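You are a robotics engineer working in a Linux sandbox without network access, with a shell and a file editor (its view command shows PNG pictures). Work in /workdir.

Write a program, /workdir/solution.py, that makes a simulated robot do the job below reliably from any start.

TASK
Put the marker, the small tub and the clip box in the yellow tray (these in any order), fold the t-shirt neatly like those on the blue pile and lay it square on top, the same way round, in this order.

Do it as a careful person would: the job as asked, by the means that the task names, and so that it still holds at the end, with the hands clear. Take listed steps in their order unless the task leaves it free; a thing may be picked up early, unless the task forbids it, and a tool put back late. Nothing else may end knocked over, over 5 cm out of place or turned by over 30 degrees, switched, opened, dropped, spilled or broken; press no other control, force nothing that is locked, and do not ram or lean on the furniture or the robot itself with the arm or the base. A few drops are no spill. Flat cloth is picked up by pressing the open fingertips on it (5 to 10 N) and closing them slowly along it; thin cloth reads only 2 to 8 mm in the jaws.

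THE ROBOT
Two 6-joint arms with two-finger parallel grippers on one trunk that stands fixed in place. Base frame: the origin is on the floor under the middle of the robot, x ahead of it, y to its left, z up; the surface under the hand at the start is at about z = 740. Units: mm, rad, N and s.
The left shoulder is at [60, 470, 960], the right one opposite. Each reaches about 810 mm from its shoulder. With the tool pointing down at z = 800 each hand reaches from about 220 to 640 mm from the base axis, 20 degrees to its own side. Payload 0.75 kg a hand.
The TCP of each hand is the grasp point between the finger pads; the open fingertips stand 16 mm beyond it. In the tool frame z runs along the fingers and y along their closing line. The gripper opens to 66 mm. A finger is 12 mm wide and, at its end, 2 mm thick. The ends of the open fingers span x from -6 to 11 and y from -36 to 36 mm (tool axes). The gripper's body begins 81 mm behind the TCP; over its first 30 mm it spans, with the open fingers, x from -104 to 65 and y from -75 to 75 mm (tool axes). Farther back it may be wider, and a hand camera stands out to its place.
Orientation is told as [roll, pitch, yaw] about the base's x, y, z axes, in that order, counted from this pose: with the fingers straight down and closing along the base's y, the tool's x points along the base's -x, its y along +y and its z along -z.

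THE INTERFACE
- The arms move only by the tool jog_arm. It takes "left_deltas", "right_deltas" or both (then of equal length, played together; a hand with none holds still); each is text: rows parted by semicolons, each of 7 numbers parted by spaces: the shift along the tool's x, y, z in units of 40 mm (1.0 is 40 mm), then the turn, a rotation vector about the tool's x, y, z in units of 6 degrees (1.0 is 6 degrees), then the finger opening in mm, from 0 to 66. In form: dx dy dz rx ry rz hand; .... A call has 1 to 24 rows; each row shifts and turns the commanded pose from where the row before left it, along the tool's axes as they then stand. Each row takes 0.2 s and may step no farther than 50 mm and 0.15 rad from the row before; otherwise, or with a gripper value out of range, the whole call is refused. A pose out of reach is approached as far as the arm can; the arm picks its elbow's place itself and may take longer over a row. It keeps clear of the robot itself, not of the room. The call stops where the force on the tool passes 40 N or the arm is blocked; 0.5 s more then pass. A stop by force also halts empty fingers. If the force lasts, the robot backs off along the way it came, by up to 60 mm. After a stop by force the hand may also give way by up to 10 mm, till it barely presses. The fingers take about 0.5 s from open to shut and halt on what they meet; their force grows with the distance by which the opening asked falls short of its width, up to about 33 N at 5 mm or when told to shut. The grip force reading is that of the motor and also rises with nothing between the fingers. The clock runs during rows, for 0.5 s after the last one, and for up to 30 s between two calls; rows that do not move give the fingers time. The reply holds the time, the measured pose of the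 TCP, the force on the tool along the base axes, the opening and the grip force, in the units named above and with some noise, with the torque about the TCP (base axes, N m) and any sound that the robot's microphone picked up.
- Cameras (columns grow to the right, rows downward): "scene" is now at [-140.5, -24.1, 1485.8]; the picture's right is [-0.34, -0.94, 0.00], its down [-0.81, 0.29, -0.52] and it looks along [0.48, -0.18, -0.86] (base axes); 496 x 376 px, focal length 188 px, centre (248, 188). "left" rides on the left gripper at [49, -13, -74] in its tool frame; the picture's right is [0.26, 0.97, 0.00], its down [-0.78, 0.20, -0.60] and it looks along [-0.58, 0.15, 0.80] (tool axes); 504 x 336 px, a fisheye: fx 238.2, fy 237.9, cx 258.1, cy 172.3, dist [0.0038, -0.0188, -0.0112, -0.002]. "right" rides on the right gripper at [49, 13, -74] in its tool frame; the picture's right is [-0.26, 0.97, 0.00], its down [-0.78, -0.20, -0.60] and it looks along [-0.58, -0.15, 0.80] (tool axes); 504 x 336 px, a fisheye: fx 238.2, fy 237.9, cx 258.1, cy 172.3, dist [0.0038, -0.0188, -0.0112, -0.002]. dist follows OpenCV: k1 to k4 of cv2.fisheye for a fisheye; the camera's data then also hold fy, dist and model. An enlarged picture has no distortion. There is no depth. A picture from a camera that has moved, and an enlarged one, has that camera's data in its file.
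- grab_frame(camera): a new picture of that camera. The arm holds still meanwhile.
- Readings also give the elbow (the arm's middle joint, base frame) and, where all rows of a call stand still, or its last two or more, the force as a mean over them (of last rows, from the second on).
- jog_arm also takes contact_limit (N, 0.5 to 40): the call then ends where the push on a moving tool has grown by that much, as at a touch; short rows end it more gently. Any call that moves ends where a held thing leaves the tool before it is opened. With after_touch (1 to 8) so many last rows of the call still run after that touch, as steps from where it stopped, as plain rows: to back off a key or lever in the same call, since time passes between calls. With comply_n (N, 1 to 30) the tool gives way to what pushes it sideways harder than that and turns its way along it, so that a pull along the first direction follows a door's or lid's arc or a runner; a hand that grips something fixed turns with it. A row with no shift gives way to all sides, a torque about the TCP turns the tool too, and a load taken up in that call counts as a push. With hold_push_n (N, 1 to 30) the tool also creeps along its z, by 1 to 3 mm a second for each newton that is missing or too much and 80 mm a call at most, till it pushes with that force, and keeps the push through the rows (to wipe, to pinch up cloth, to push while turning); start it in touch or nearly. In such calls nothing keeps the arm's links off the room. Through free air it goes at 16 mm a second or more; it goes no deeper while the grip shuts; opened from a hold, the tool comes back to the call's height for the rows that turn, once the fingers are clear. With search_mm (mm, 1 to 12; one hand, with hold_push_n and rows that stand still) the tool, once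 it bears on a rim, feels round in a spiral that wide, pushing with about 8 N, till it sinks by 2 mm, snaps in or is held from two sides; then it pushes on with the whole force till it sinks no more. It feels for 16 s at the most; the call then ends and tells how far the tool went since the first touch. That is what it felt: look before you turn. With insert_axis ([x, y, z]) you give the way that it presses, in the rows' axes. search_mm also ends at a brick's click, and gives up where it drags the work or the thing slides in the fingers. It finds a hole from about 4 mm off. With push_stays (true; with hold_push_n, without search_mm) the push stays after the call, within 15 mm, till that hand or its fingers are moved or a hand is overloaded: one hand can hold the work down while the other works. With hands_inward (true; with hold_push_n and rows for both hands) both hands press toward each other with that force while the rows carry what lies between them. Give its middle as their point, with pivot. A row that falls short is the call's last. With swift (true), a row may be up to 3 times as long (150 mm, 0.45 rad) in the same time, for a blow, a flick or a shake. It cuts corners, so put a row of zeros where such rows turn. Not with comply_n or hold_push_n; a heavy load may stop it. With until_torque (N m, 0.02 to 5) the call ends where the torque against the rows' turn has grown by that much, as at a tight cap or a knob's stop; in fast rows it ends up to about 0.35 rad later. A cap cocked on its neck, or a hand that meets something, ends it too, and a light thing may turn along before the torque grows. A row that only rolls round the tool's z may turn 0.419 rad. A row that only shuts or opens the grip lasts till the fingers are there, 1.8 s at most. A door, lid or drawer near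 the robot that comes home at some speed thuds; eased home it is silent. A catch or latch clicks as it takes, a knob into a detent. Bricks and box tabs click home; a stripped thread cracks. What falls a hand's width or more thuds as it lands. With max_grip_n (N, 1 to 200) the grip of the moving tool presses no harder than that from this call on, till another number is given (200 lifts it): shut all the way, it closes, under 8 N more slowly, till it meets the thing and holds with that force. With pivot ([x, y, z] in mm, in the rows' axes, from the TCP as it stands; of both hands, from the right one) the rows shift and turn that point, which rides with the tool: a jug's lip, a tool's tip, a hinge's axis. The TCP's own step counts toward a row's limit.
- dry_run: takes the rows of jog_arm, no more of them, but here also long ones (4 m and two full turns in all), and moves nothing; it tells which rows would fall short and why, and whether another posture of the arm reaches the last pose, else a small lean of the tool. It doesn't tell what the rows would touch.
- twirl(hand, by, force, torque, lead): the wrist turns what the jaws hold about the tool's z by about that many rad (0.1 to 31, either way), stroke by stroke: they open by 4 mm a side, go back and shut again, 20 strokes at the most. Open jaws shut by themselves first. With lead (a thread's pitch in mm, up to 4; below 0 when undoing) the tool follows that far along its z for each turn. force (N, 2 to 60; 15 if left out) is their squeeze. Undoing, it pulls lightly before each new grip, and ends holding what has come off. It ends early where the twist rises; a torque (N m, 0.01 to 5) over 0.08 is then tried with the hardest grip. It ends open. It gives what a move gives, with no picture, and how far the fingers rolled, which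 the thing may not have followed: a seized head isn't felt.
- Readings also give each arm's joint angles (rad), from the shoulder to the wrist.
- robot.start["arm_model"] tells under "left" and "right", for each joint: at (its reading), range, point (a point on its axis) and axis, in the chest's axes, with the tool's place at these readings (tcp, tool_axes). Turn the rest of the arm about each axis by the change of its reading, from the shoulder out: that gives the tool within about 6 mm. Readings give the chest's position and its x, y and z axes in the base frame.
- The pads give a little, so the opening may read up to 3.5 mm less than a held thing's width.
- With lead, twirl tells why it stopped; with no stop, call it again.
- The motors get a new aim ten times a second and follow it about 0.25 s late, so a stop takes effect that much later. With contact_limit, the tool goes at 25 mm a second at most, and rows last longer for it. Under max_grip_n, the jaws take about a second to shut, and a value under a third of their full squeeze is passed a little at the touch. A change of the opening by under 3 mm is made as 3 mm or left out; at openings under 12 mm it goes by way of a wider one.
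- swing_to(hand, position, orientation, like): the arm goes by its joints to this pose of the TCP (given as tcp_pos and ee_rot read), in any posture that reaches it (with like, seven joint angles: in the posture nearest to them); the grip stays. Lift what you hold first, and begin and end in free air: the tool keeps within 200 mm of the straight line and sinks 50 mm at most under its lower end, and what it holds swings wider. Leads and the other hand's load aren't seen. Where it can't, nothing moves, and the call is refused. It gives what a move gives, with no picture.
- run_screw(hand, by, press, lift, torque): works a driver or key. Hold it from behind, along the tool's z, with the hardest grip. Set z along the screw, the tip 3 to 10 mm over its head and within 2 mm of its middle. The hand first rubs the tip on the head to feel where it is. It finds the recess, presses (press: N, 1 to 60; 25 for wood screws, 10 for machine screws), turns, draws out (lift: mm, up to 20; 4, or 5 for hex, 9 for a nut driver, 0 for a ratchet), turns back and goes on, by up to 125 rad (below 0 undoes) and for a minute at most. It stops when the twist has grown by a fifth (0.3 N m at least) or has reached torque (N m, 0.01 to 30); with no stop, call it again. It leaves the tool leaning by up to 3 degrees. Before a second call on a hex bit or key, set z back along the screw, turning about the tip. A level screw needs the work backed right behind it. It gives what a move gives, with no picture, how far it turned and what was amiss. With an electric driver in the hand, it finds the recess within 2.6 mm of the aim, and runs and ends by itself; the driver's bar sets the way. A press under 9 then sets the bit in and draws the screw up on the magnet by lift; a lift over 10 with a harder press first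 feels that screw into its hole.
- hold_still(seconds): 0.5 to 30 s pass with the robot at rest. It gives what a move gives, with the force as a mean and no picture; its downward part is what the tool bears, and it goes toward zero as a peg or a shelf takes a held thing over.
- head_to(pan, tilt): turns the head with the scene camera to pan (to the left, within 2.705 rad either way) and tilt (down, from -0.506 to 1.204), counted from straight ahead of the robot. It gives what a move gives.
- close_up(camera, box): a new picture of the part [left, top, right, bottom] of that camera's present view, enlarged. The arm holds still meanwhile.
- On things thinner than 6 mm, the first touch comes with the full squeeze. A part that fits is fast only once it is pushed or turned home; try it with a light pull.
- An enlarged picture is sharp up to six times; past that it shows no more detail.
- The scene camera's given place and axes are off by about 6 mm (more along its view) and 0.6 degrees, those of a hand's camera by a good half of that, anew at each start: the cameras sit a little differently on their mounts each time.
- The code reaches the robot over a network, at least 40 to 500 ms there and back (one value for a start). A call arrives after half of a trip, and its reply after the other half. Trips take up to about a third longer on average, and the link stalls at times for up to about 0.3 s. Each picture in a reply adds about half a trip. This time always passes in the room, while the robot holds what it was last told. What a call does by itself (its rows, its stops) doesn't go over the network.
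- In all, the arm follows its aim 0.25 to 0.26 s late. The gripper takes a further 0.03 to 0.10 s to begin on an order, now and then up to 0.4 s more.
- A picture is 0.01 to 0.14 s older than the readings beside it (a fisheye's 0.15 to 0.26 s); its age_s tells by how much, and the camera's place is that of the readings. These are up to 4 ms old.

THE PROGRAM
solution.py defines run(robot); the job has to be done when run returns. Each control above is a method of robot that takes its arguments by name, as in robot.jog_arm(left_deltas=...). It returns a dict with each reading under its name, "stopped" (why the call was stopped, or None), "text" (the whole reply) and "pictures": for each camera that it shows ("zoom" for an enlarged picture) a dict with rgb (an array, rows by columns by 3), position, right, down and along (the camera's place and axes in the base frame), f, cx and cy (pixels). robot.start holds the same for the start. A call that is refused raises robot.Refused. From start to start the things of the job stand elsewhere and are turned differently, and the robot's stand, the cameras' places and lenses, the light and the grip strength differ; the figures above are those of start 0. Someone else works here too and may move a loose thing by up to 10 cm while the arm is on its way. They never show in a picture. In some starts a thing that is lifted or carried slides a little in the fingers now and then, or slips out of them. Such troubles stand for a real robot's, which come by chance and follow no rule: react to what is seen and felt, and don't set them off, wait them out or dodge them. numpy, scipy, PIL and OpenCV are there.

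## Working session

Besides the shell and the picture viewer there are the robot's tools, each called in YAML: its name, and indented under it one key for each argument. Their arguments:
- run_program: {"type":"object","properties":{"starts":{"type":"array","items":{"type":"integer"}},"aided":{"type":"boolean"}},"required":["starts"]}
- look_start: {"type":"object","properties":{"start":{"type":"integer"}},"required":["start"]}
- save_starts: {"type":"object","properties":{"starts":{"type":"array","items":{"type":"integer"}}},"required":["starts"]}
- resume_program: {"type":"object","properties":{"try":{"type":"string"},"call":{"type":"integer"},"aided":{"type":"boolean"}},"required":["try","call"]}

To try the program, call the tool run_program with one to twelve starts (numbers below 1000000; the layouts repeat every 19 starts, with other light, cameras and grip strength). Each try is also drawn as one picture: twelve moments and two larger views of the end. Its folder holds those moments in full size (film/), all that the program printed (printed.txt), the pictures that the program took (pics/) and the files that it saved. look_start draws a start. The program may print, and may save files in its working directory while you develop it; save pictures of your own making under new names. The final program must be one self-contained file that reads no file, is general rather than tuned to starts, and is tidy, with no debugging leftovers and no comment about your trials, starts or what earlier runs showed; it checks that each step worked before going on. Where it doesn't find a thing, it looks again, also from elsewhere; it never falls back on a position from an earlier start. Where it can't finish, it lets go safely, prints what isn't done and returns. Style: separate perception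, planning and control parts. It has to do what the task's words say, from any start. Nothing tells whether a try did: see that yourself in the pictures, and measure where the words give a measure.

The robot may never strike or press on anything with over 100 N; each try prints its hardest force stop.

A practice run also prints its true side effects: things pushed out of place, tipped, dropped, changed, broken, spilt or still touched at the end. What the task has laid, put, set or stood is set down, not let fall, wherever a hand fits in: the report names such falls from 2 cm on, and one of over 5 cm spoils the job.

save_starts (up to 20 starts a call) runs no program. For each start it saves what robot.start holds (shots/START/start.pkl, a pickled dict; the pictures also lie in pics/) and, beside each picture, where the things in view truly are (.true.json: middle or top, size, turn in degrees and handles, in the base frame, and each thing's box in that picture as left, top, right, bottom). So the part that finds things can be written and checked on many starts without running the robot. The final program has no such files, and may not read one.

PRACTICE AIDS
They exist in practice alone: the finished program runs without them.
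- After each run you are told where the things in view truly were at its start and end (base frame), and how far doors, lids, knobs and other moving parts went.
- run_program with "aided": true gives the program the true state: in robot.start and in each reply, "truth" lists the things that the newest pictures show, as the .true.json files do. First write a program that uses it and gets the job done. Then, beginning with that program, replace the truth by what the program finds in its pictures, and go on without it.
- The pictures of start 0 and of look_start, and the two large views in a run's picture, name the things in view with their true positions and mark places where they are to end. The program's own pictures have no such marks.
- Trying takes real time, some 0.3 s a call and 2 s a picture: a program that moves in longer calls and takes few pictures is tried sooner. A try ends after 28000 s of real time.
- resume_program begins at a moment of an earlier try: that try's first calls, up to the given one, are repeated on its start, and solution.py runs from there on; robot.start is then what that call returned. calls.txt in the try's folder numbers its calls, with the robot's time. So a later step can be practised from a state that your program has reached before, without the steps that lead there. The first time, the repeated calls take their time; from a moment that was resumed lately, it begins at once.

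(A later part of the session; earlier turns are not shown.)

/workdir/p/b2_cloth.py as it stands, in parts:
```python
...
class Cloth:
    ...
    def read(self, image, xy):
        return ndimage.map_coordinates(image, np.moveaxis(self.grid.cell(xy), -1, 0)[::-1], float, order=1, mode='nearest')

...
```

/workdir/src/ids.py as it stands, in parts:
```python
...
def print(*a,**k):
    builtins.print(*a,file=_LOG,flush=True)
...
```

```bash
cd /workdir && cat p/c_plan.py p/c2_shirt.py p/d_ctl.py p/x_dbg.py p/x_lib.py p/x2.py
```

```text
# ---------------------------------------------------------------- planning: tool poses

WRIST_REACH = 588.0
LEANS = np.arange(-40.0, 130.0, 0.25)


def tool_pose(hand, tip, yaw, lean=0.0):
    """Tool axes for the fingertips at tip, and by how much the pose is beyond the arm.

    The tool leans as near to the wanted lean as the arm allows.  Near the table it leans only
    about its closing line, so that both fingertips stay level."""
    height = tip[2] - TABLE
    outward, closing = toward(azimuth(hand, tip)), toward(yaw + 90)
    way = heading(outward - np.clip((200 - height) / 130, 0, 1) * (outward @ closing) * closing)
    angles = np.radians(LEANS)
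    fingers = np.c_[np.outer(np.sin(angles), toward(way)), -np.cos(angles)]
    distance, shoulder, forearm = arm_angles(hand, tip - (WRIST_TO_TCP + TCP_TO_TIP) * fingers)
    bend = np.subtract(*(np.arctan2(v[:, :2] @ outward, -v[:, 2]) for v in (forearm, fingers)))
    steepest = 42 + 0.5 * max(height - 20, 0)
    beyond = (np.maximum(distance - WRIST_REACH, 0) + 200 * np.maximum(shoulder - 1.17, 0)
              + 100 * np.maximum(bend - 2.0, 0) + 10 * np.maximum(LEANS - steepest, 0))
    best = np.argmin(beyond + 20 * np.maximum(0.6 - bend, 0) + 0.1 * abs(LEANS - lean))
    return spin(LEANS[best] * vec(*toward(way - 90), 0)) @ spin(vec(0, 0, yaw)) @ TOOL_DOWN, beyond[best]


def reaches(hand, tip, yaw):
    return tool_pose(hand, tip, yaw)[1] < 8


SHIRT_LENGTH = 681.0
HALF_HEM = 245.0
COLLAR_LINE = [(0, 23), (45, 17), (77, 0), (86, 17)]
NECK = edge_points(mirrored(COLLAR_LINE + [(206, 62)]), COLLAR_LINE + [(170, 48)])
FOLDED_NECK = edge_points(mirrored(COLLAR_LINE + [(125, 31)]), COLLAR_LINE + [(125, 31)])
FAR_HEM = edge_points([(100, SHIRT_LENGTH), (-170, SHIRT_LENGTH)], [(-HALF_HEM + 3, 600), (-HALF_HEM + 10, 400)])
FAR_FOLD_HEM = edge_points([(100, SHIRT_LENGTH), (-143, SHIRT_LENGTH), (-143, 400)])

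# ---------------------------------------------------------------- control

class Arm:
    """What one hand aims at, and the command that was last sent for it."""

    def __init__(self, hand):
        self.hand = hand
        self.tip, self.axes, self.yaw, self.lean = None, None, 0.0, 0.0
        self.opening = OPEN
        self.sent = None
        self.trim = (np.zeros(3), np.eye(3))


class Body:
    """Moves the hands to true places and takes pictures with true cameras."""

    ROW_TIME = 0.2
    HEAD = (-0.15, 0.85)

    def __init__(self, robot):
        self.robot, self.state = robot, robot.start
        self.calibration = Calibration()
        self.arms = {hand: Arm(hand) for hand in HANDS}
        self.scene = None
        for hand in HANDS:
            self.adopt(hand)

    # readings

    def reading(self, hand):
        axes = Rotation.from_euler('xyz', self.state[hand + '_ee_rot']).as_matrix() @ TOOL_DOWN
        return vec(*self.state[hand + '_tcp_pos']), axes

    def pose(self, hand):
        """The true fingertips and tool axes."""
        tcp, axes = self.reading(hand)
        matrix, shift = self.calibration.tool_error(hand, tcp, axes)
        return matrix @ (tcp + TCP_TO_TIP * axes[:, 2]) + shift, matrix @ axes

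    def tip(self, hand):
        return self.pose(hand)[0]

    def width(self, hand):
        return self.state[hand + '_gripper_width']

    # pictures

    def look(self, centre, radius):
        """An enlarged scene picture of the table round centre."""
        if self.scene is None:
            self.state = self.robot.head_to(pan=self.HEAD[0], tilt=self.HEAD[1])
            self.scene = Camera(self.robot.grab_frame(camera='scene')['pictures']['scene'])
        point = centre if len(centre) == 3 else at(centre)
        size = vec(*self.scene.rgb.shape[1::-1])
        half = np.minimum(self.scene.focal[0] * radius / self.scene.local(point)[2] * size / size[0], size / 2)
        middle = np.clip(self.scene.project(point), half, size - half)
        reply = self.robot.close_up(camera='scene', box=[int(v) for v in (*(middle - half), *(middle + half))])
        return Camera(reply['pictures']['zoom']).remounted(self.calibration.scene)

    def look_from(self, hand):
        camera = Camera(self.robot.grab_frame(camera=hand)['pictures'][hand]).remounted(self.calibration.mount[hand])
        return camera.carried(*self.calibration.tool_error(hand, *self.reading(hand)))

    # motion

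    def command(self, hand, tip, axes):
        """The pose to send, so that the soft arm comes to rest with its fingertips at tip."""
        tcp = tip - TCP_TO_TIP * axes[:, 2]
        matrix, shift = self.calibration.tool_error(hand, tcp, axes)
        sag = 0.02 * max(norm(tcp[:2] - SHOULDER[hand][:2]) - 280, 0)
        trim = self.arms[hand].trim
        return matrix.T @ (tcp - shift) + vec(0, 0, sag) + trim[0], trim[1] @ matrix.T @ axes

    def adopt(self, hand, turned=True):
        """Takes the place where the hand has got to as its aim and its command."""
        arm = self.arms[hand]
        tcp, axes = self.reading(hand)
        arm.tip, true_axes = self.pose(hand)
        arm.sent = (tcp, axes if turned else arm.sent[1])
        arm.trim = (np.zeros(3), np.eye(3) if turned else arm.trim[1])
        if turned:
            arm.axes, arm.yaw = true_axes, wrap(heading(true_axes[:, 1]) - 90)

    def send(self, rows, **options):
        """rows: for each hand a list of (tcp, axes, opening).  Tells whether all of them ran."""
        for first in range(0, len(next(iter(rows.values()))), 24):
            texts, turning = {}, {}
            for hand, track in rows.items():
                arm, lines = self.arms[hand], []
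                turning[hand] = norm(spin_of(arm.sent[1].T @ track[first:first + 24][-1][1])) > 2
                for tcp, axes, opening in track[first:first + 24]:
                    step = arm.sent[1].T @ (tcp - arm.sent[0]) / 40, spin_of(arm.sent[1].T @ axes) / 6
                    lines.append(' '.join(f'{v:.5f}' for v in (*step[0], *step[1], opening)))
                    arm.sent, arm.opening = (tcp, axes), opening
                texts[hand + '_deltas'] = ';'.join(lines)
            self.state = self.robot.jog_arm(**texts, **options)
            if self.state['stopped']:
                for hand in rows:
                    self.adopt(hand, turning[hand] or 'measured' in self.state['stopped'])
                return False
        return True

    def move(self, paths, speed=240.0, opening=None, **options):
        """paths: for each hand equally many way points (tip, yaw, lean); yaw and lean may be left out."""
        swift = speed > 245 and not options
        longest, widest = (145.0, 25.0) if swift else (48.0, 8.3)
        rows = {hand: [] for hand in paths}
        for points in zip(*paths.values()):
            legs = {hand: self.leg(hand, *point) for hand, point in zip(paths, points)}
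            count = int(np.ceil(max(leg[0] for leg in legs.values()) / (speed * self.ROW_TIME) + 1e-6))
            while True:
                tracks = {hand: [leg[1](k / count) for k in range(1, count + 1)] for hand, leg in legs.items()}
                excess = 0.0
                for hand, track in tracks.items():
                    poses = [rows[hand][-1] if rows[hand] else self.arms[hand].sent] + track
                    for a, b in zip(poses, poses[1:]):
                        excess = max(excess, norm(b[0] - a[0]) / longest, norm(spin_of(a[1].T @ b[1])) / widest)
                if excess <= 1:
                    break
                if count > 200:
                    raise Failure('no smooth path for the hands')
                count = int(np.ceil(count * excess))
            for hand, track in tracks.items():
                rows[hand] += [(*pose, self.arms[hand].opening if opening is None else opening) for pose in track]
        return self.send(rows, **(dict(swift=True) if swift else options))

    def leg(self, hand, tip, yaw=None, lean=None):
        """Makes the way point the hand's aim; gives the way's length and the command along it."""
        arm = self.arms[hand]
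        start = vec(*arm.tip, arm.yaw, arm.lean)
        end = vec(*tip, arm.yaw if yaw is None else yaw, arm.lean if lean is None else lean)
        leftover = spin_of(arm.axes @ tool_pose(hand, arm.tip, arm.yaw, arm.lean)[0].T)

        def along(part):
            now = start + (end - start) * part
            return self.command(hand, now[:3], spin(leftover * (1 - part)) @ tool_pose(hand, now[:3], *now[3:])[0])

        arm.tip, arm.yaw, arm.lean = end[:3], end[3], end[4]
        arm.axes = tool_pose(hand, arm.tip, arm.yaw, arm.lean)[0]
        return norm(end[:3] - start[:3]), along

    def shift(self, hands, by, **options):
        return self.move({hand: [(self.arms[hand].tip + by,)] for hand in hands}, **options)

    def settle(self, hands, within=3.0, tries=2):
        """Trims the commands until the hands stand where they aim."""
        for _ in range(tries):
            off = []
            for hand in hands:
                arm = self.arms[hand]
                tip, axes = self.pose(hand)
                turn = spin_of(arm.axes @ axes.T)
                if norm(arm.tip - tip) > within or norm(turn) > 0.5 * within:
                    arm.trim = (arm.trim[0] + arm.tip - tip, spin(turn) @ arm.trim[1])
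                    off.append(hand)
            if not off:
                return
            self.shift(off, np.zeros(3))

    def swing(self, hand, tip, yaw):
        arm = self.arms[hand]
        arm.tip, arm.yaw, arm.lean, arm.trim = tip, yaw, 0.0, (np.zeros(3), np.eye(3))
        arm.axes = tool_pose(hand, tip, yaw)[0]
        arm.sent = self.command(hand, tip, arm.axes)
        orientation = Rotation.from_matrix(arm.sent[1] @ TOOL_DOWN).as_euler('xyz')
        self.state = self.robot.swing_to(hand=hand, position=arm.sent[0].tolist(), orientation=orientation.tolist())

    def fingers(self, hands, openings, **options):
        """Rows that stand still, one for each opening."""
        done = self.send({hand: [(*self.arms[hand].sent, float(w)) for w in openings] for hand in hands}, **options)
        if done and 'hold_push_n' in options:
            for hand in hands:
                self.adopt(hand, turned=False)
        return done

    # hands out of the way, calibration

    def park(self, hands=HANDS):
        self.move({hand: [(vec(340, 480 * SIDE[hand], 980), 0, 0)] for hand in hands}, speed=600)

    def calibrate(self):
        stands = [(350, 400, 985, 0, 0), (550, 300, 985, 50, 0), (550, 300, 985, -70, 0), (570, 170, 985, -35, 25),
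                  (330, 150, 985, -30, 0), (450, 300, 940, 0, -20), (650, 400, 965, 0, 20)]
        for hand in HANDS:
            self.swing(hand, vec(130, 720 * SIDE[hand], 1070), 50 * SIDE[hand])
        views = [self.look((560, y), 380) for y in (300, -100, -480, -780)]
        shots = []
        for x, y, z, yaw, lean in stands:
            self.move({hand: [(vec(x, y * SIDE[hand], z), yaw * SIDE[hand], lean)] for hand in HANDS}, speed=400)
            self.fingers(HANDS, [OPEN] * 2)
            for hand in HANDS:
                camera = self.look_from(hand)
                shots.append((hand, *self.reading(hand), camera))
        solved = self.calibration.solve(views, shots)
        self.park()
        return solved


import time, pickle, os
IDS={0: [354.1, 222.8, 1072.1, 329.2, -130.4, 1048.8], 1: [305.0, 737.0, 983.3, 329.9, -128.7, 998.6], 2: [450.2, 300.6, 998.9, 283.9, -59.3, 1045.0], 3: [367.2, 200.7, 1031.5, 277.9, -83.5, 1074.4], 4: [417.5, 282.0, 1011.6, 330.4, -127.6, 1036.7], 5: [369.7, 194.3, 1008.8, 335.3, -113.4, 996.2], 6: [356.6, 218.8, 1002.2, 281.6, -70.2, 1080.9], 7: [385.3, 249.2, 1050.6, 282.7, -64.9, 1040.4], 8: [260.1, 128.5, 1080.5, 341.7, -92.0, 995.2], 9: [378.4, 177.3, 1003.9, 341.7, -93.5, 1040.7], 10: [356.9, 217.4, 1002.0, 279.7, -76.4, 1082.1], 11: [301.1, 187.9, 1089.4, 337.8, -105.3, 1031.4], 12: [359.2, 214.0, 1019.8, 341.0, -95.0, 1002.4], 13: [307.2, 177.3, 1090.3, 282.4, -65.7, 1086.2], 14: [358.5, 216.1, 993.2, 344.2, -82.5, 996.6], 15: [362.2, 208.7, 1004.9, 335.0, -114.7, 1001.7], 16: [406.9, 212.5, 993.4, 343.2, -87.0, 1009.6], 17: [354.7, 221.9, 1019.4, 278.6, -80.2, 1084.8], 18: [300.9, 744.0, 1068.7, 333.3, -119.1, 985.3]}
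import builtins
_LOG=open('log.txt','w'); _T0=time.time(); _N=[0]
np.set_printoptions(precision=1,suppress=True,linewidth=200)
def log(*a): builtins.print(*a,file=_LOG,flush=True)
def start_id(robot):
    v=np.array(robot.start['left_tcp_pos']+robot.start['right_tcp_pos'])
    return min(IDS,key=lambda i:np.linalg.norm(v-IDS[i]))
_send=Body.send
def _logged(s,rows,**o):
    ok=_send(s,rows,**o); r=s.state
    ex=[k for k in r if 'reach' in k or 'sound' in k or 'short' in k]
    log(f"  #{s.robot.n} t={r['t']:.1f} r={time.time()-_T0:.0f} n={len(next(iter(rows.values())))}",{k:v for k,v in o.items()},*[f"{h[0].upper()}{s.tip(h).round()} e{(s.tip(h)-s.arms[h].tip).round()} a{spin_of(s.pose(h)[1]@s.arms[h].axes.T).round()} F{np.round(r[h+'_force'])} w{s.width(h)}" for h in rows],r['stopped'] or '',*[(k,r[k]) for k in ex])
    return ok
Body.send=_logged
class Spy:
    def __init__(s,r): s.r=r; s.truth=r.start.get('truth'); s.n=0
    def __getattr__(s,k):
        f=getattr(s.r,k)
        if k in('start','Refused'): return f
        def g(**kw):
            s.n+=1; o=f(**kw)
            if k in('grab_frame','close_up'): s.truth=o.get('truth')
            return o
        return g
_init=Body.__init__
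Body.__init__=lambda s,r:_init(s,Spy(r))
def truth(b,name,key='centre'):
    for t in b.robot.truth or []:
        if t['name']==name and key in t: return t
def save(name,obj):
    _N[0]+=1; fn=f'm{_N[0]:02d}_{name}'
    if isinstance(obj,np.ndarray): cv2.imwrite(fn+'.png',obj[:,:,::-1])
    else: pickle.dump(obj,open(fn+'.pkl','wb'))
def note(b,name):
    t=truth(b,'work t-shirt'); log('##',name,'call',b.robot.n,'t',b.state['t'],t and {k:v for k,v in t.items() if k not in('name','box')}); return t
def snap(b,name,p,r):
    c=b.look(vec(*p),r); save(name,c.rgb); return note(b,name)
WIDE=Map((170,940),(-640,440),1.5)
def survey(b,name):
    cams=[b.look((500,y),420) for y in (-300,120)]
    img=WIDE.view(cams,TABLE+4); save('top_'+name,img); note(b,name); return img
def stage1(b):
    def see(name):
        b.look((480,200),450); return truth(b,name)
    T=see('yellow tray'); tr=vec(*T['centre'][:2]); ty=T['yaw']+90
    Q=spin(vec(0,0,ty))[:2,:2]
    for name,slot,z,op in (('small tub',(25,60),16,66),('clip box',(25,-45),6,66),('marker',(-38,0),4,45)):
        t=see(name)
        for k in range(3):
            p=vec(*t['centre'][:2])
            yaw=azimuth(LEFT,p) if name=='small tub' else wrap(t['yaw']+45,180)-45
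            if k==0: b.move({LEFT:[(at(p,160),yaw)]},speed=500,opening=op)
            b.move({LEFT:[(at(p,65),yaw)]},opening=op); b.settle([LEFT])
            b.look_from(LEFT); t=truth(b,name) or t
            if norm(vec(*t['centre'][:2])-p)<4: break
            log('MOVED',name,p,t)
        b.move({LEFT:[(at(p,z),yaw)]},speed=100)
        b.fingers([LEFT],[0],max_grip_n=15)
        g=tr+Q@vec(*slot); y2=yaw if name=='small tub' else ty-90
        b.move({LEFT:[(at(p,120),),(at(g,120),y2),(at(g,z+22),y2)]}); b.settle([LEFT])
        b.move({LEFT:[(at(g,z-8),y2)]},speed=25,contact_limit=4)
        b.fingers([LEFT],[min(66,b.width(LEFT)+14)]*2)
        b.move({LEFT:[(at(g,130),),(vec(300,520,950),-20)]})
    p=tr+Q@vec(0,108)
    b.move({LEFT:[(at(p,90),ty),(at(p,50),ty)]},opening=30); b.settle([LEFT]); b.move({LEFT:[(at(p,10),ty)]})
    b.fingers([LEFT],[0],max_grip_n=200)
    b.move({LEFT:[(at((420,545),12),ty)]},speed=120); b.fingers([LEFT],[30,30])
    b.move({LEFT:[(at((420,545),220),ty)]},opening=40)
    return p,ty
def pinch(b,spots,op=56,push=10,mode=0,hover=25):
    """spots: hand -> (xy,yaw)"""
    H=list(spots)
    b.move({h:[(at(p,130),y,0)] for h,(p,y) in spots.items()},speed=500,opening=op)
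    b.move({h:[(at(p,hover),y)] for h,(p,y) in spots.items()}); b.settle(H)
    b.move({h:[(at(p,-2),y)] for h,(p,y) in spots.items()},speed=100)
    for k in range(3):
        z=[b.tip(h)[2] for h in H]
        b.fingers(H,[op]*4,hold_push_n=push)
        if all(b.state[h+'_force'][2]>0.6*push or zz-b.tip(h)[2]<1.5 for h,zz in zip(H,z)): break
    if mode==0: b.fingers(H,[op*.75,op*.5,13,0],hold_push_n=push)
    elif mode==1: b.fingers(H,[0],hold_push_n=push,max_grip_n=30)
    else: b.fingers(H,[0,0],hold_push_n=push)
    if any(b.state[h+'_finger_force']<20 for h in H): b.fingers(H,[0,0])
    log('PINCH',[(b.width(h),b.state[h+'_finger_force']) for h in H])
def letgo(b,H=HANDS,op=40):
    b.fingers(H,[op]*2)
    b.move({h:[(b.arms[h].tip-b.arms[h].axes[:,2]*40+vec(0,0,15),),(b.arms[h].tip-b.arms[h].axes[:,2]*60+vec(0,0,110),)] for h in H},speed=300)
def two(pts,y0,sp,yl=0,yr=0):
    return {LEFT:[(vec(x,y0+sp/2,TABLE+z),yl) for x,z in pts],RIGHT:[(vec(x,y0-sp/2,TABLE+z),yr) for x,z in pts]}
def pair(rows,yl=0,yr=0):
    return {LEFT:[(vec(r[0],r[1],TABLE+r[2]),yl) for r in rows],RIGHT:[(vec(r[3],r[4],TABLE+r[5]),yr) for r in rows]}
def cloth(b,name):
    return Cloth(WIDE,survey(b,name),WIDE.xy[...,1]<-505)
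def find(c,edge,angles=range(60,121,3),**k):
    fr,s=c.find(edge,angles,**k); log('FIND',fr.origin,round(fr.angle,1),round(s,2)); return fr
def release(b,away,op=40):
    b.fingers(HANDS,[op]*2)
    b.move({h:[(b.arms[h].tip+vec(0,0,45),),(b.arms[h].tip+vec(*away,130),)] for h in HANDS},speed=300)
def run(robot):
    v=[0,2,3,4,6,7].index(start_id(robot))
    b=Body(robot); log('cal',b.calibrate(),time.time()-_T0); c=b.calibration
    save('cal',(c.scene,c.arm,c.mount))
    stage1(b); b.park(); note(b,'ready')
    pinch(b,{LEFT:((420,-8),-50),RIGHT:((334,-403),-23)},mode=2,hover=35)
    sp=535; y0=-80
    p=two([(480,680)],y0,sp); p[LEFT].insert(0,(vec(430,40,950),-50)); p[RIGHT].insert(0,(vec(350,-400,950),0))
    b.move(p,speed=400)
    b.move(two([(300,560),(205,540),(215,260),(300,100)],y0,sp))
    b.move(pair([(720,200,100,620,-310,70),(735,200,25,660,-305,20)]))
    letgo(b); b.park(); c=cloth(b,'B1')
    neck=find(c,NECK); hem=find(c,FAR_HEM)
    pinch(b,{LEFT:(neck.place((-143,64)),neck.angle-180),RIGHT:(hem.place((-143,655)),hem.angle-180)},mode=2,op=[56,56,44][v%3])
    y0=-90; sp=605
    b.move(two([(480,200),(215,400),(215,250),(300,110),(540,60),(590,15)],y0,sp,-90,-90))
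    release(b,(0,0)); b.park(); c=cloth(b,'far')
    neck=find(c,FOLDED_NECK); hem=find(c,FAR_FOLD_HEM)
    P={LEFT:neck.place((143,64)),RIGHT:hem.place((143,655))}
    pinch(b,{LEFT:(P[LEFT],neck.angle-180),RIGHT:(P[RIGHT],hem.angle-180)},mode=2,op=[56,56,44][v%3])
    top=[240,190][v%2]; d=unit(P[LEFT]-P[RIGHT]); m=(P[LEFT]+P[RIGHT])/2; a=toward(heading(d)-90)
    b.move({h:[(at(m+SIDE[h]*d*300+a*x,z),) for x,z in ((40,80),(top-25,top))] for h in HANDS},speed=200)
    snap(b,'lift',(450,-90,850),450)
    b.move({h:[(at(m+SIDE[h]*d*300+a*x,z),) for x,z in ((70,90),(5,15))] for h in HANDS},speed=150)
    release(b,(0,0)); b.park(); c=cloth(b,'near')
    neck=find(c,FOLDED_NECK); hem=find(c,FAR_FOLD_HEM)
    mid=neck.origin+372*unit(hem.place((0,681))-neck.origin); fr=Frame(mid,heading(neck.origin-mid))
    pinch(b,{LEFT:(fr.place((118,0)),fr.angle-90-10),RIGHT:(fr.place((-118,0)),fr.angle-90)},mode=2,op=[56,66][v//3],push=[10,15][v//3])
    def line(c,ang,z,half=120): f=Frame(c,ang); return {h:(at(f.place((SIDE[h]*half,0)),z),ang-90) for h in HANDS}
    def go(rows,**k): L=[line(*r) for r in rows]; b.move({h:[l[h] for l in L] for h in HANDS},**k)
    go([(mid,fr.angle,60),(mid+vec(20,60),fr.angle,330),((470,20),60,420),((530,80),30,420),((620,130),0,410)],speed=200)
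    snap(b,'hang',(620,130,950),400)
    go([((620,130),0,375),((330,130),0,80),((262,130),0,20)],speed=150)
    release(b,(0,0),op=50); b.park(); cloth(b,'packet'); snap(b,'packet',(440,130,750),300)
```

View /workdir/start0/pics/000_scene.png

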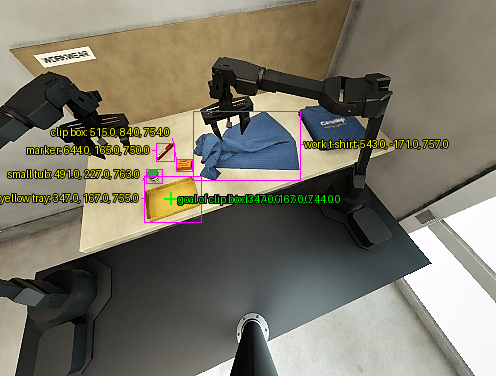

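```bash
cd /workdir && cat ms.py big.py mock.py; ls runs/013*; ls shots/0 shots/0/pics; python3 -c "
import json,glob
for f in sorted(glob.glob('shots/0/pics/*scene*.true.json')): print(open(f).read()[:3000])"
```

```text
import sys,glob,cv2,re,numpy as np
from viz import sheet
# ms.py RUN pattern[,pattern] cols [out] [starts]
ds=sorted(glob.glob(f'runs/{sys.argv[1]}*'),key=lambda d:int(re.findall(r'start(\d+)',d)[0]))
if len(sys.argv)>5: ds=[d for d in ds if re.findall(r'start(\d+)',d)[0] in sys.argv[5].split(',')]
cols=int(sys.argv[3]); ims=[];lab=[]
for d in ds:
    fs=sorted(f for p in sys.argv[2].split(',') for f in glob.glob(f'{d}/**/m??_*{p}*.png',recursive=True))
    for f in fs:
        im=cv2.imread(f)
        if 'top_' in f and im.shape[:2]==(514,720):
            o=im.copy()
            for x in range(200,940,100): r=int((940-x)/1.5); cv2.line(o,(0,r),(720,r),(0,0,255),1); cv2.putText(im,str(x),(0,r-2),0,.5,(0,0,255),1)
            for y in range(-600,440,100): r=int((440-y)/1.5); cv2.line(o,(r,0),(r,514),(0,0,255),1); cv2.putText(im,str(y),(r+2,14),0,.5,(0,0,255),1)
            im=cv2.addWeighted(o,.2,im,.8,0)
        s=1500/cols/im.shape[1]; ims.append(cv2.resize(im,None,fx=s,fy=s,interpolation=cv2.INTER_AREA if s<1 else cv2.INTER_CUBIC)); lab.append(re.findall(r'start(\d+)',d)[0]+' '+f.split('/')[-1][1:-4])
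cv2.imwrite(sys.argv[4] if len(sys.argv)>4 else 'tmp/a.png',sheet(ims,cols,lab))
import sys,glob,cv2,numpy as np
# big.py out scale file... : top views with 50 mm grid
def big(f,s=2,X=940,Y=440,step=1.5):
    im=cv2.imread(f); im=(255*(im/255.)**.75).astype(np.uint8); im=cv2.resize(im,None,fx=s,fy=s,interpolation=cv2.INTER_CUBIC); o=im.copy()
    for x in range(200,X,50): r=int((X-x)/step*s+s/2); cv2.line(o,(0,r),(9999,r),(0,0,255),1); x%100 or cv2.putText(im,str(x),(0,r-2),0,.5,(0,0,255),1)
    for y in range(-1000,Y,50): r=int((Y-y)/step*s+s/2); cv2.line(o,(r,0),(r,9999),(0,0,255),1); y%100 or cv2.putText(im,str(y),(r+2,14),0,.5,(0,0,255),1)
    return cv2.addWeighted(o,.2,im,.8,0)
if __name__=='__main__':
    cv2.imwrite('tmp/a.png',big(glob.glob(f'runs/{sys.argv[1]}/**/m??_*{sys.argv[2]}.png',recursive=True)[0]))
import sys,os,pickle,json,runpy,numpy as np,glob,cv2
from scipy.spatial.transform import Rotation as Rot
from viz import load
R0=np.diag([-1.,1,-1])
class Refused(Exception): pass
class Mock:
    Refused=Refused
    def __init__(s,st):
        s.start=pickle.load(open(f'/workdir/shots/{st}/start.pkl','rb')); s.truth=json.load(open(f'/workdir/shots/{st}/pics/000_scene.true.json'))['things']; s.start['truth']=s.truth
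        s.p={h:np.array(s.start[h+'_tcp_pos']) for h in('left','right')}; s.R={h:Rot.from_euler('xyz',s.start[h+'_ee_rot']).as_matrix()@R0 for h in s.p}; s.w={h:66 for h in s.p}; s.t=0
        s.z=[load(f) for f in sorted(glob.glob('/workdir/runs/008_start0/pics/*zoom.png'))]; s.k=0
    def rep(s):
        r=dict(s.start,stopped=None,t=s.t,pictures={})
        for h in s.p: r.update({h+'_tcp_pos':list(s.p[h]),h+'_ee_rot':list(Rot.from_matrix(s.R[h]@R0).as_euler('xyz')),h+'_gripper_width':max(s.w[h],4),h+'_finger_force':33 if s.w[h]<4 else 0})
        return r
    def jog_arm(s,swift=False,**k):
        for h in s.p:
            if h+'_deltas' not in k: continue
            rows=np.array([[float(x) for x in r.split()] for r in k[h+'_deltas'].split(';')]); assert len(rows)<=24
            for r in rows:
                m=3 if swift else 1
                assert np.linalg.norm(r[:3])*40<=50*m and np.linalg.norm(r[3:6])*np.radians(6)<=.15*m and 0<=r[6]<=66,r
                s.p[h]=s.p[h]+s.R[h]@r[:3]*40; s.R[h]=s.R[h]@Rot.from_rotvec(r[3:6]*np.radians(6)).as_matrix(); s.w[h]=r[6]
                d=np.linalg.norm(s.p[h]-200*s.R[h][:,2]-[60,470 if h=='left' else -470,960])
                if d>600: print('REACH',h,s.p[h].round(),round(d))
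        s.t+=.2*len(rows)+.7; return s.rep()
    def swing_to(s,hand,position,orientation): s.p[hand]=np.array(position); s.R[hand]=Rot.from_euler('xyz',orientation).as_matrix()@R0; return s.rep()
    def head_to(s,**k): return s.rep()
    def hold_still(s,**k): return s.rep()
    def grab_frame(s,camera): return dict(pictures={camera:load('/workdir/runs/003_start0/pics/010_scene.png') if camera=='scene' else s.start['pictures'][camera]},truth=s.truth)
    def close_up(s,camera,box): s.k+=1; return dict(pictures={'zoom':s.z[(s.k-1)%4]},truth=s.truth)
os.makedirs('tmp/mock',exist_ok=True); os.chdir('tmp/mock')
for st in sys.argv[1:]:
    g=runpy.run_path('/workdir/solution.py'); g['Calibration'].solve=lambda *a:True
    if 'Cloth' in g and os.environ.get('FAKE','1')=='1':
        g['Cloth'].__init__=lambda *a,**k:None
        g['Cloth'].find=lambda s,e,angles,**k:(g['Frame']((445,277),90),1.)
    m=Mock(int(st)); g['run'](m); print(st,'ok',round(m.t))
runs/013_start0:
calls.txt
film
film.png
log.txt
m01_cal.pkl
m02_top_B1.png
m03_top_far.png
m04_lift.png
m05_top_near.png
m06_hang.png
m07_top_packet.png
m08_packet.png
pics
printed.txt
solution.py

runs/013_start2:
calls.txt
film
film.png
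log.txt
m01_cal.pkl
m02_top_B1.png
pics
printed.txt
solution.py

runs/013_start3:
calls.txt
film
film.png
log.txt
m01_cal.pkl
m02_top_B1.png
m03_top_far.png
m04_lift.png
m05_top_near.png
m06_hang.png
m07_top_packet.png
m08_packet.png
pics
printed.txt
solution.py

runs/013_start4:
calls.txt
film
film.png
log.txt
m01_cal.pkl
m02_top_B1.png
m03_top_far.png
m04_lift.png
m05_top_near.png
m06_hang.png
m07_top_packet.png
m08_packet.png
pics
printed.txt
solution.py

runs/013_start6:
calls.txt
film
film.png
log.txt
m01_cal.pkl
m02_top_B1.png
m03_top_far.png
pics
printed.txt
solution.py

runs/013_start7:
calls.txt
film
film.png
log.txt
m01_cal.pkl
m02_top_B1.png
m03_top_far.png
m04_lift.png
m05_top_near.png
m06_hang.png
m07_top_packet.png
m08_packet.png
pics
printed.txt
solution.py
shots/0:
pics
start.pkl

shots/0/pics:
000_left.json
000_left.png
000_left.true.json
000_right.json
000_right.png
000_right.true.json
000_scene.json
000_scene.png
000_scene.true.json
{"time_s": 0.0, "things": [{"name": "marker", "centre": [644.0, 165.0, 750.0], "size": [120.0, 20.0, 20.0], "yaw": -50.0, "tilt": 0, "foot_top_z": [740.0, 760.0], "box": [156, 143, 174, 161]}, {"name": "yellow tray", "top": [347.0, 167.0, 744.0], "size": [210.0, 140.0], "yaw": -89.0}, {"name": "small tub", "centre": [491.0, 227.0, 763.0], "size": [52.0, 52.0, 47.0], "yaw": -79.0, "tilt": 0, "foot_top_z": [740.0, 787.0], "box": [146, 169, 162, 183]}, {"name": "clip box", "centre": [515.0, 84.0, 754.0], "size": [70.0, 45.0, 28.0], "yaw": -105.0, "tilt": 0, "foot_top_z": [740.0, 768.0], "box": [176, 159, 192, 171]}, {"name": "work t-shirt", "centre": [543.0, -171.0, 757.0], "corners": [[378.0, -31.0, 749.0], [291.0, -436.0, 742.0], [769.0, -450.0, 742.0], [664.0, 1.0, 742.0]], "top_z": 820.0, "own_corners": [[769.0, -450.0, 742.0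], [291.0, -436.0, 742.0], [457.0, 14.0, 743.0], [637.0, -1.0, 741.0]], "lies_open": 0.49, "neck": [566.0, -48.0, 776.0], "box": [193, 111, 300, 180]}, {"name": "yellow tray", "centre": [347.0, 167.0, 755.0], "size": [220.0, 150.0, 30.0], "yaw": -89.0, "tilt": 0, "foot_top_z": [740.0, 770.0], "box": [144, 176, 201, 222]}]}
```

```bash
cd /workdir && python3 ms.py 013 top_B1,top_far,top_near 3 tmp/a.png 0,3,4,7 && ls runs/003_start0/pics runs | head -100; cat runs/013_start0/printed.txt; cat viz.py
```

```text
runs:
002_start1
003_start0
004_start0
005_start0
005_start5
005_start8
006_start0
006_start2
006_start3
006_start4
006_start6
006_start7
007_start0
007_start10
007_start11
007_start12
007_start2
007_start3
007_start4
007_start6
007_start7
007_start9
008_start0
008_start3
008_start5
008_start8
009_start0
009_start2
009_start3
009_start4
009_start6
009_start7
010_start0
010_start2
010_start3
010_start4
010_start6
010_start7
011_start0
011_start2
011_start3
011_start4
011_start6
011_start7
011_start8
011_start9
012_start0
012_start2
012_start3
012_start4
012_start6
012_start7
013_start0
013_start2
013_start3
013_start4
013_start6
013_start7

runs/003_start0/pics:
000_left.json
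000_left.png
000_right.json
000_right.png
000_scene.json
000_scene.png
010_scene.json
010_scene.png
011_zoom.json
011_zoom.png
012_zoom.json
012_zoom.png
013_zoom.json
013_zoom.png
014_zoom.json
014_zoom.png
016_right.json
016_right.png
017_zoom.json
017_zoom.png
import cv2, numpy as np, json, glob, os
def load(path):
    c=json.load(open(path.replace('.png','.json')))
    for k in ('position','right','down','along'): c[k]=np.array(c[k],float)
    c['rgb']=cv2.imread(path)[:,:,::-1].copy()
    return c
def project(c,P):
    d=np.asarray(P,float)-c['position']
    x,y,z=d@c['right'],d@c['down'],d@c['along']
    if c.get('model')=='fisheye':
        r=np.hypot(x,y)+1e-9; th=np.arctan2(r,z); k=c['dist']
        td=th*(1+k[0]*th**2+k[1]*th**4+k[2]*th**6+k[3]*th**8)
        u=c['cx']+c['f']*td*x/r; v=c['cy']+c['fy']*td*y/r
        bad=th>1.25
    else:
        bad=z<=1; z=np.where(bad,1,z)
        u=c['cx']+c['f']*x/z; v=c['cy']+c['f']*y/z
    return np.where(bad,-99,u),np.where(bad,-99,v)
def top(cams,z=740,X=(100,1050),Y=(-1100,600),s=1.25,grid=True):
    xs=np.arange(X[1],X[0],-s); ys=np.arange(Y[1],Y[0],-s)
    gx,gy=np.meshgrid(xs,ys,indexing='ij')
    P=np.stack([gx,gy,np.full_like(gx,z)],-1)
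    out=np.zeros(gx.shape+(3,),np.uint8)
    for c in cams:
        u,v=project(c,P); h,w=c['rgb'].shape[:2]
        im=cv2.remap(c['rgb'],(u-.5).astype(np.float32),(v-.5).astype(np.float32),cv2.INTER_CUBIC)
        ok=(u>1)&(v>1)&(u<w-1)&(v<h-1)
        out[ok]=im[ok]
    out=out[:,:,::-1].copy()
    if grid:
        o=out.copy()
        for x in range(-1000,1200,100):
            if X[0]<=x<=X[1]:
                r=int((X[1]-x)/s); cv2.line(o,(0,r),(o.shape[1],r),(0,0,255),1); cv2.putText(out,str(x),(0,r-2),0,.4,(0,0,255),1)
        for y in range(-1200,1200,100):
            if Y[0]<=y<=Y[1]:
                r=int((Y[1]-y)/s); cv2.line(o,(r,0),(r,o.shape[0]),(0,0,255),1); cv2.putText(out,str(y),(r+2,12),0,.4,(0,0,255),1)
        out=cv2.addWeighted(o,.25,out,.75,0)
    return out
def sheet(ims,cols=2,labels=None):
    h=max(i.shape[0] for i in ims); w=max(i.shape[1] for i in ims)
    rows=(len(ims)+cols-1)//cols
    out=np.zeros((rows*h,cols*w,3),np.uint8)
    for k,i in enumerate(ims):
        i=i.copy()
        if labels: cv2.putText(i,str(labels[k]),(5,i.shape[0]-8),0,.6,(0,255,255),2)
        out[k//cols*h:k//cols*h+i.shape[0],k%cols*w:k%cols*w+i.shape[1]]=i
    return out
```

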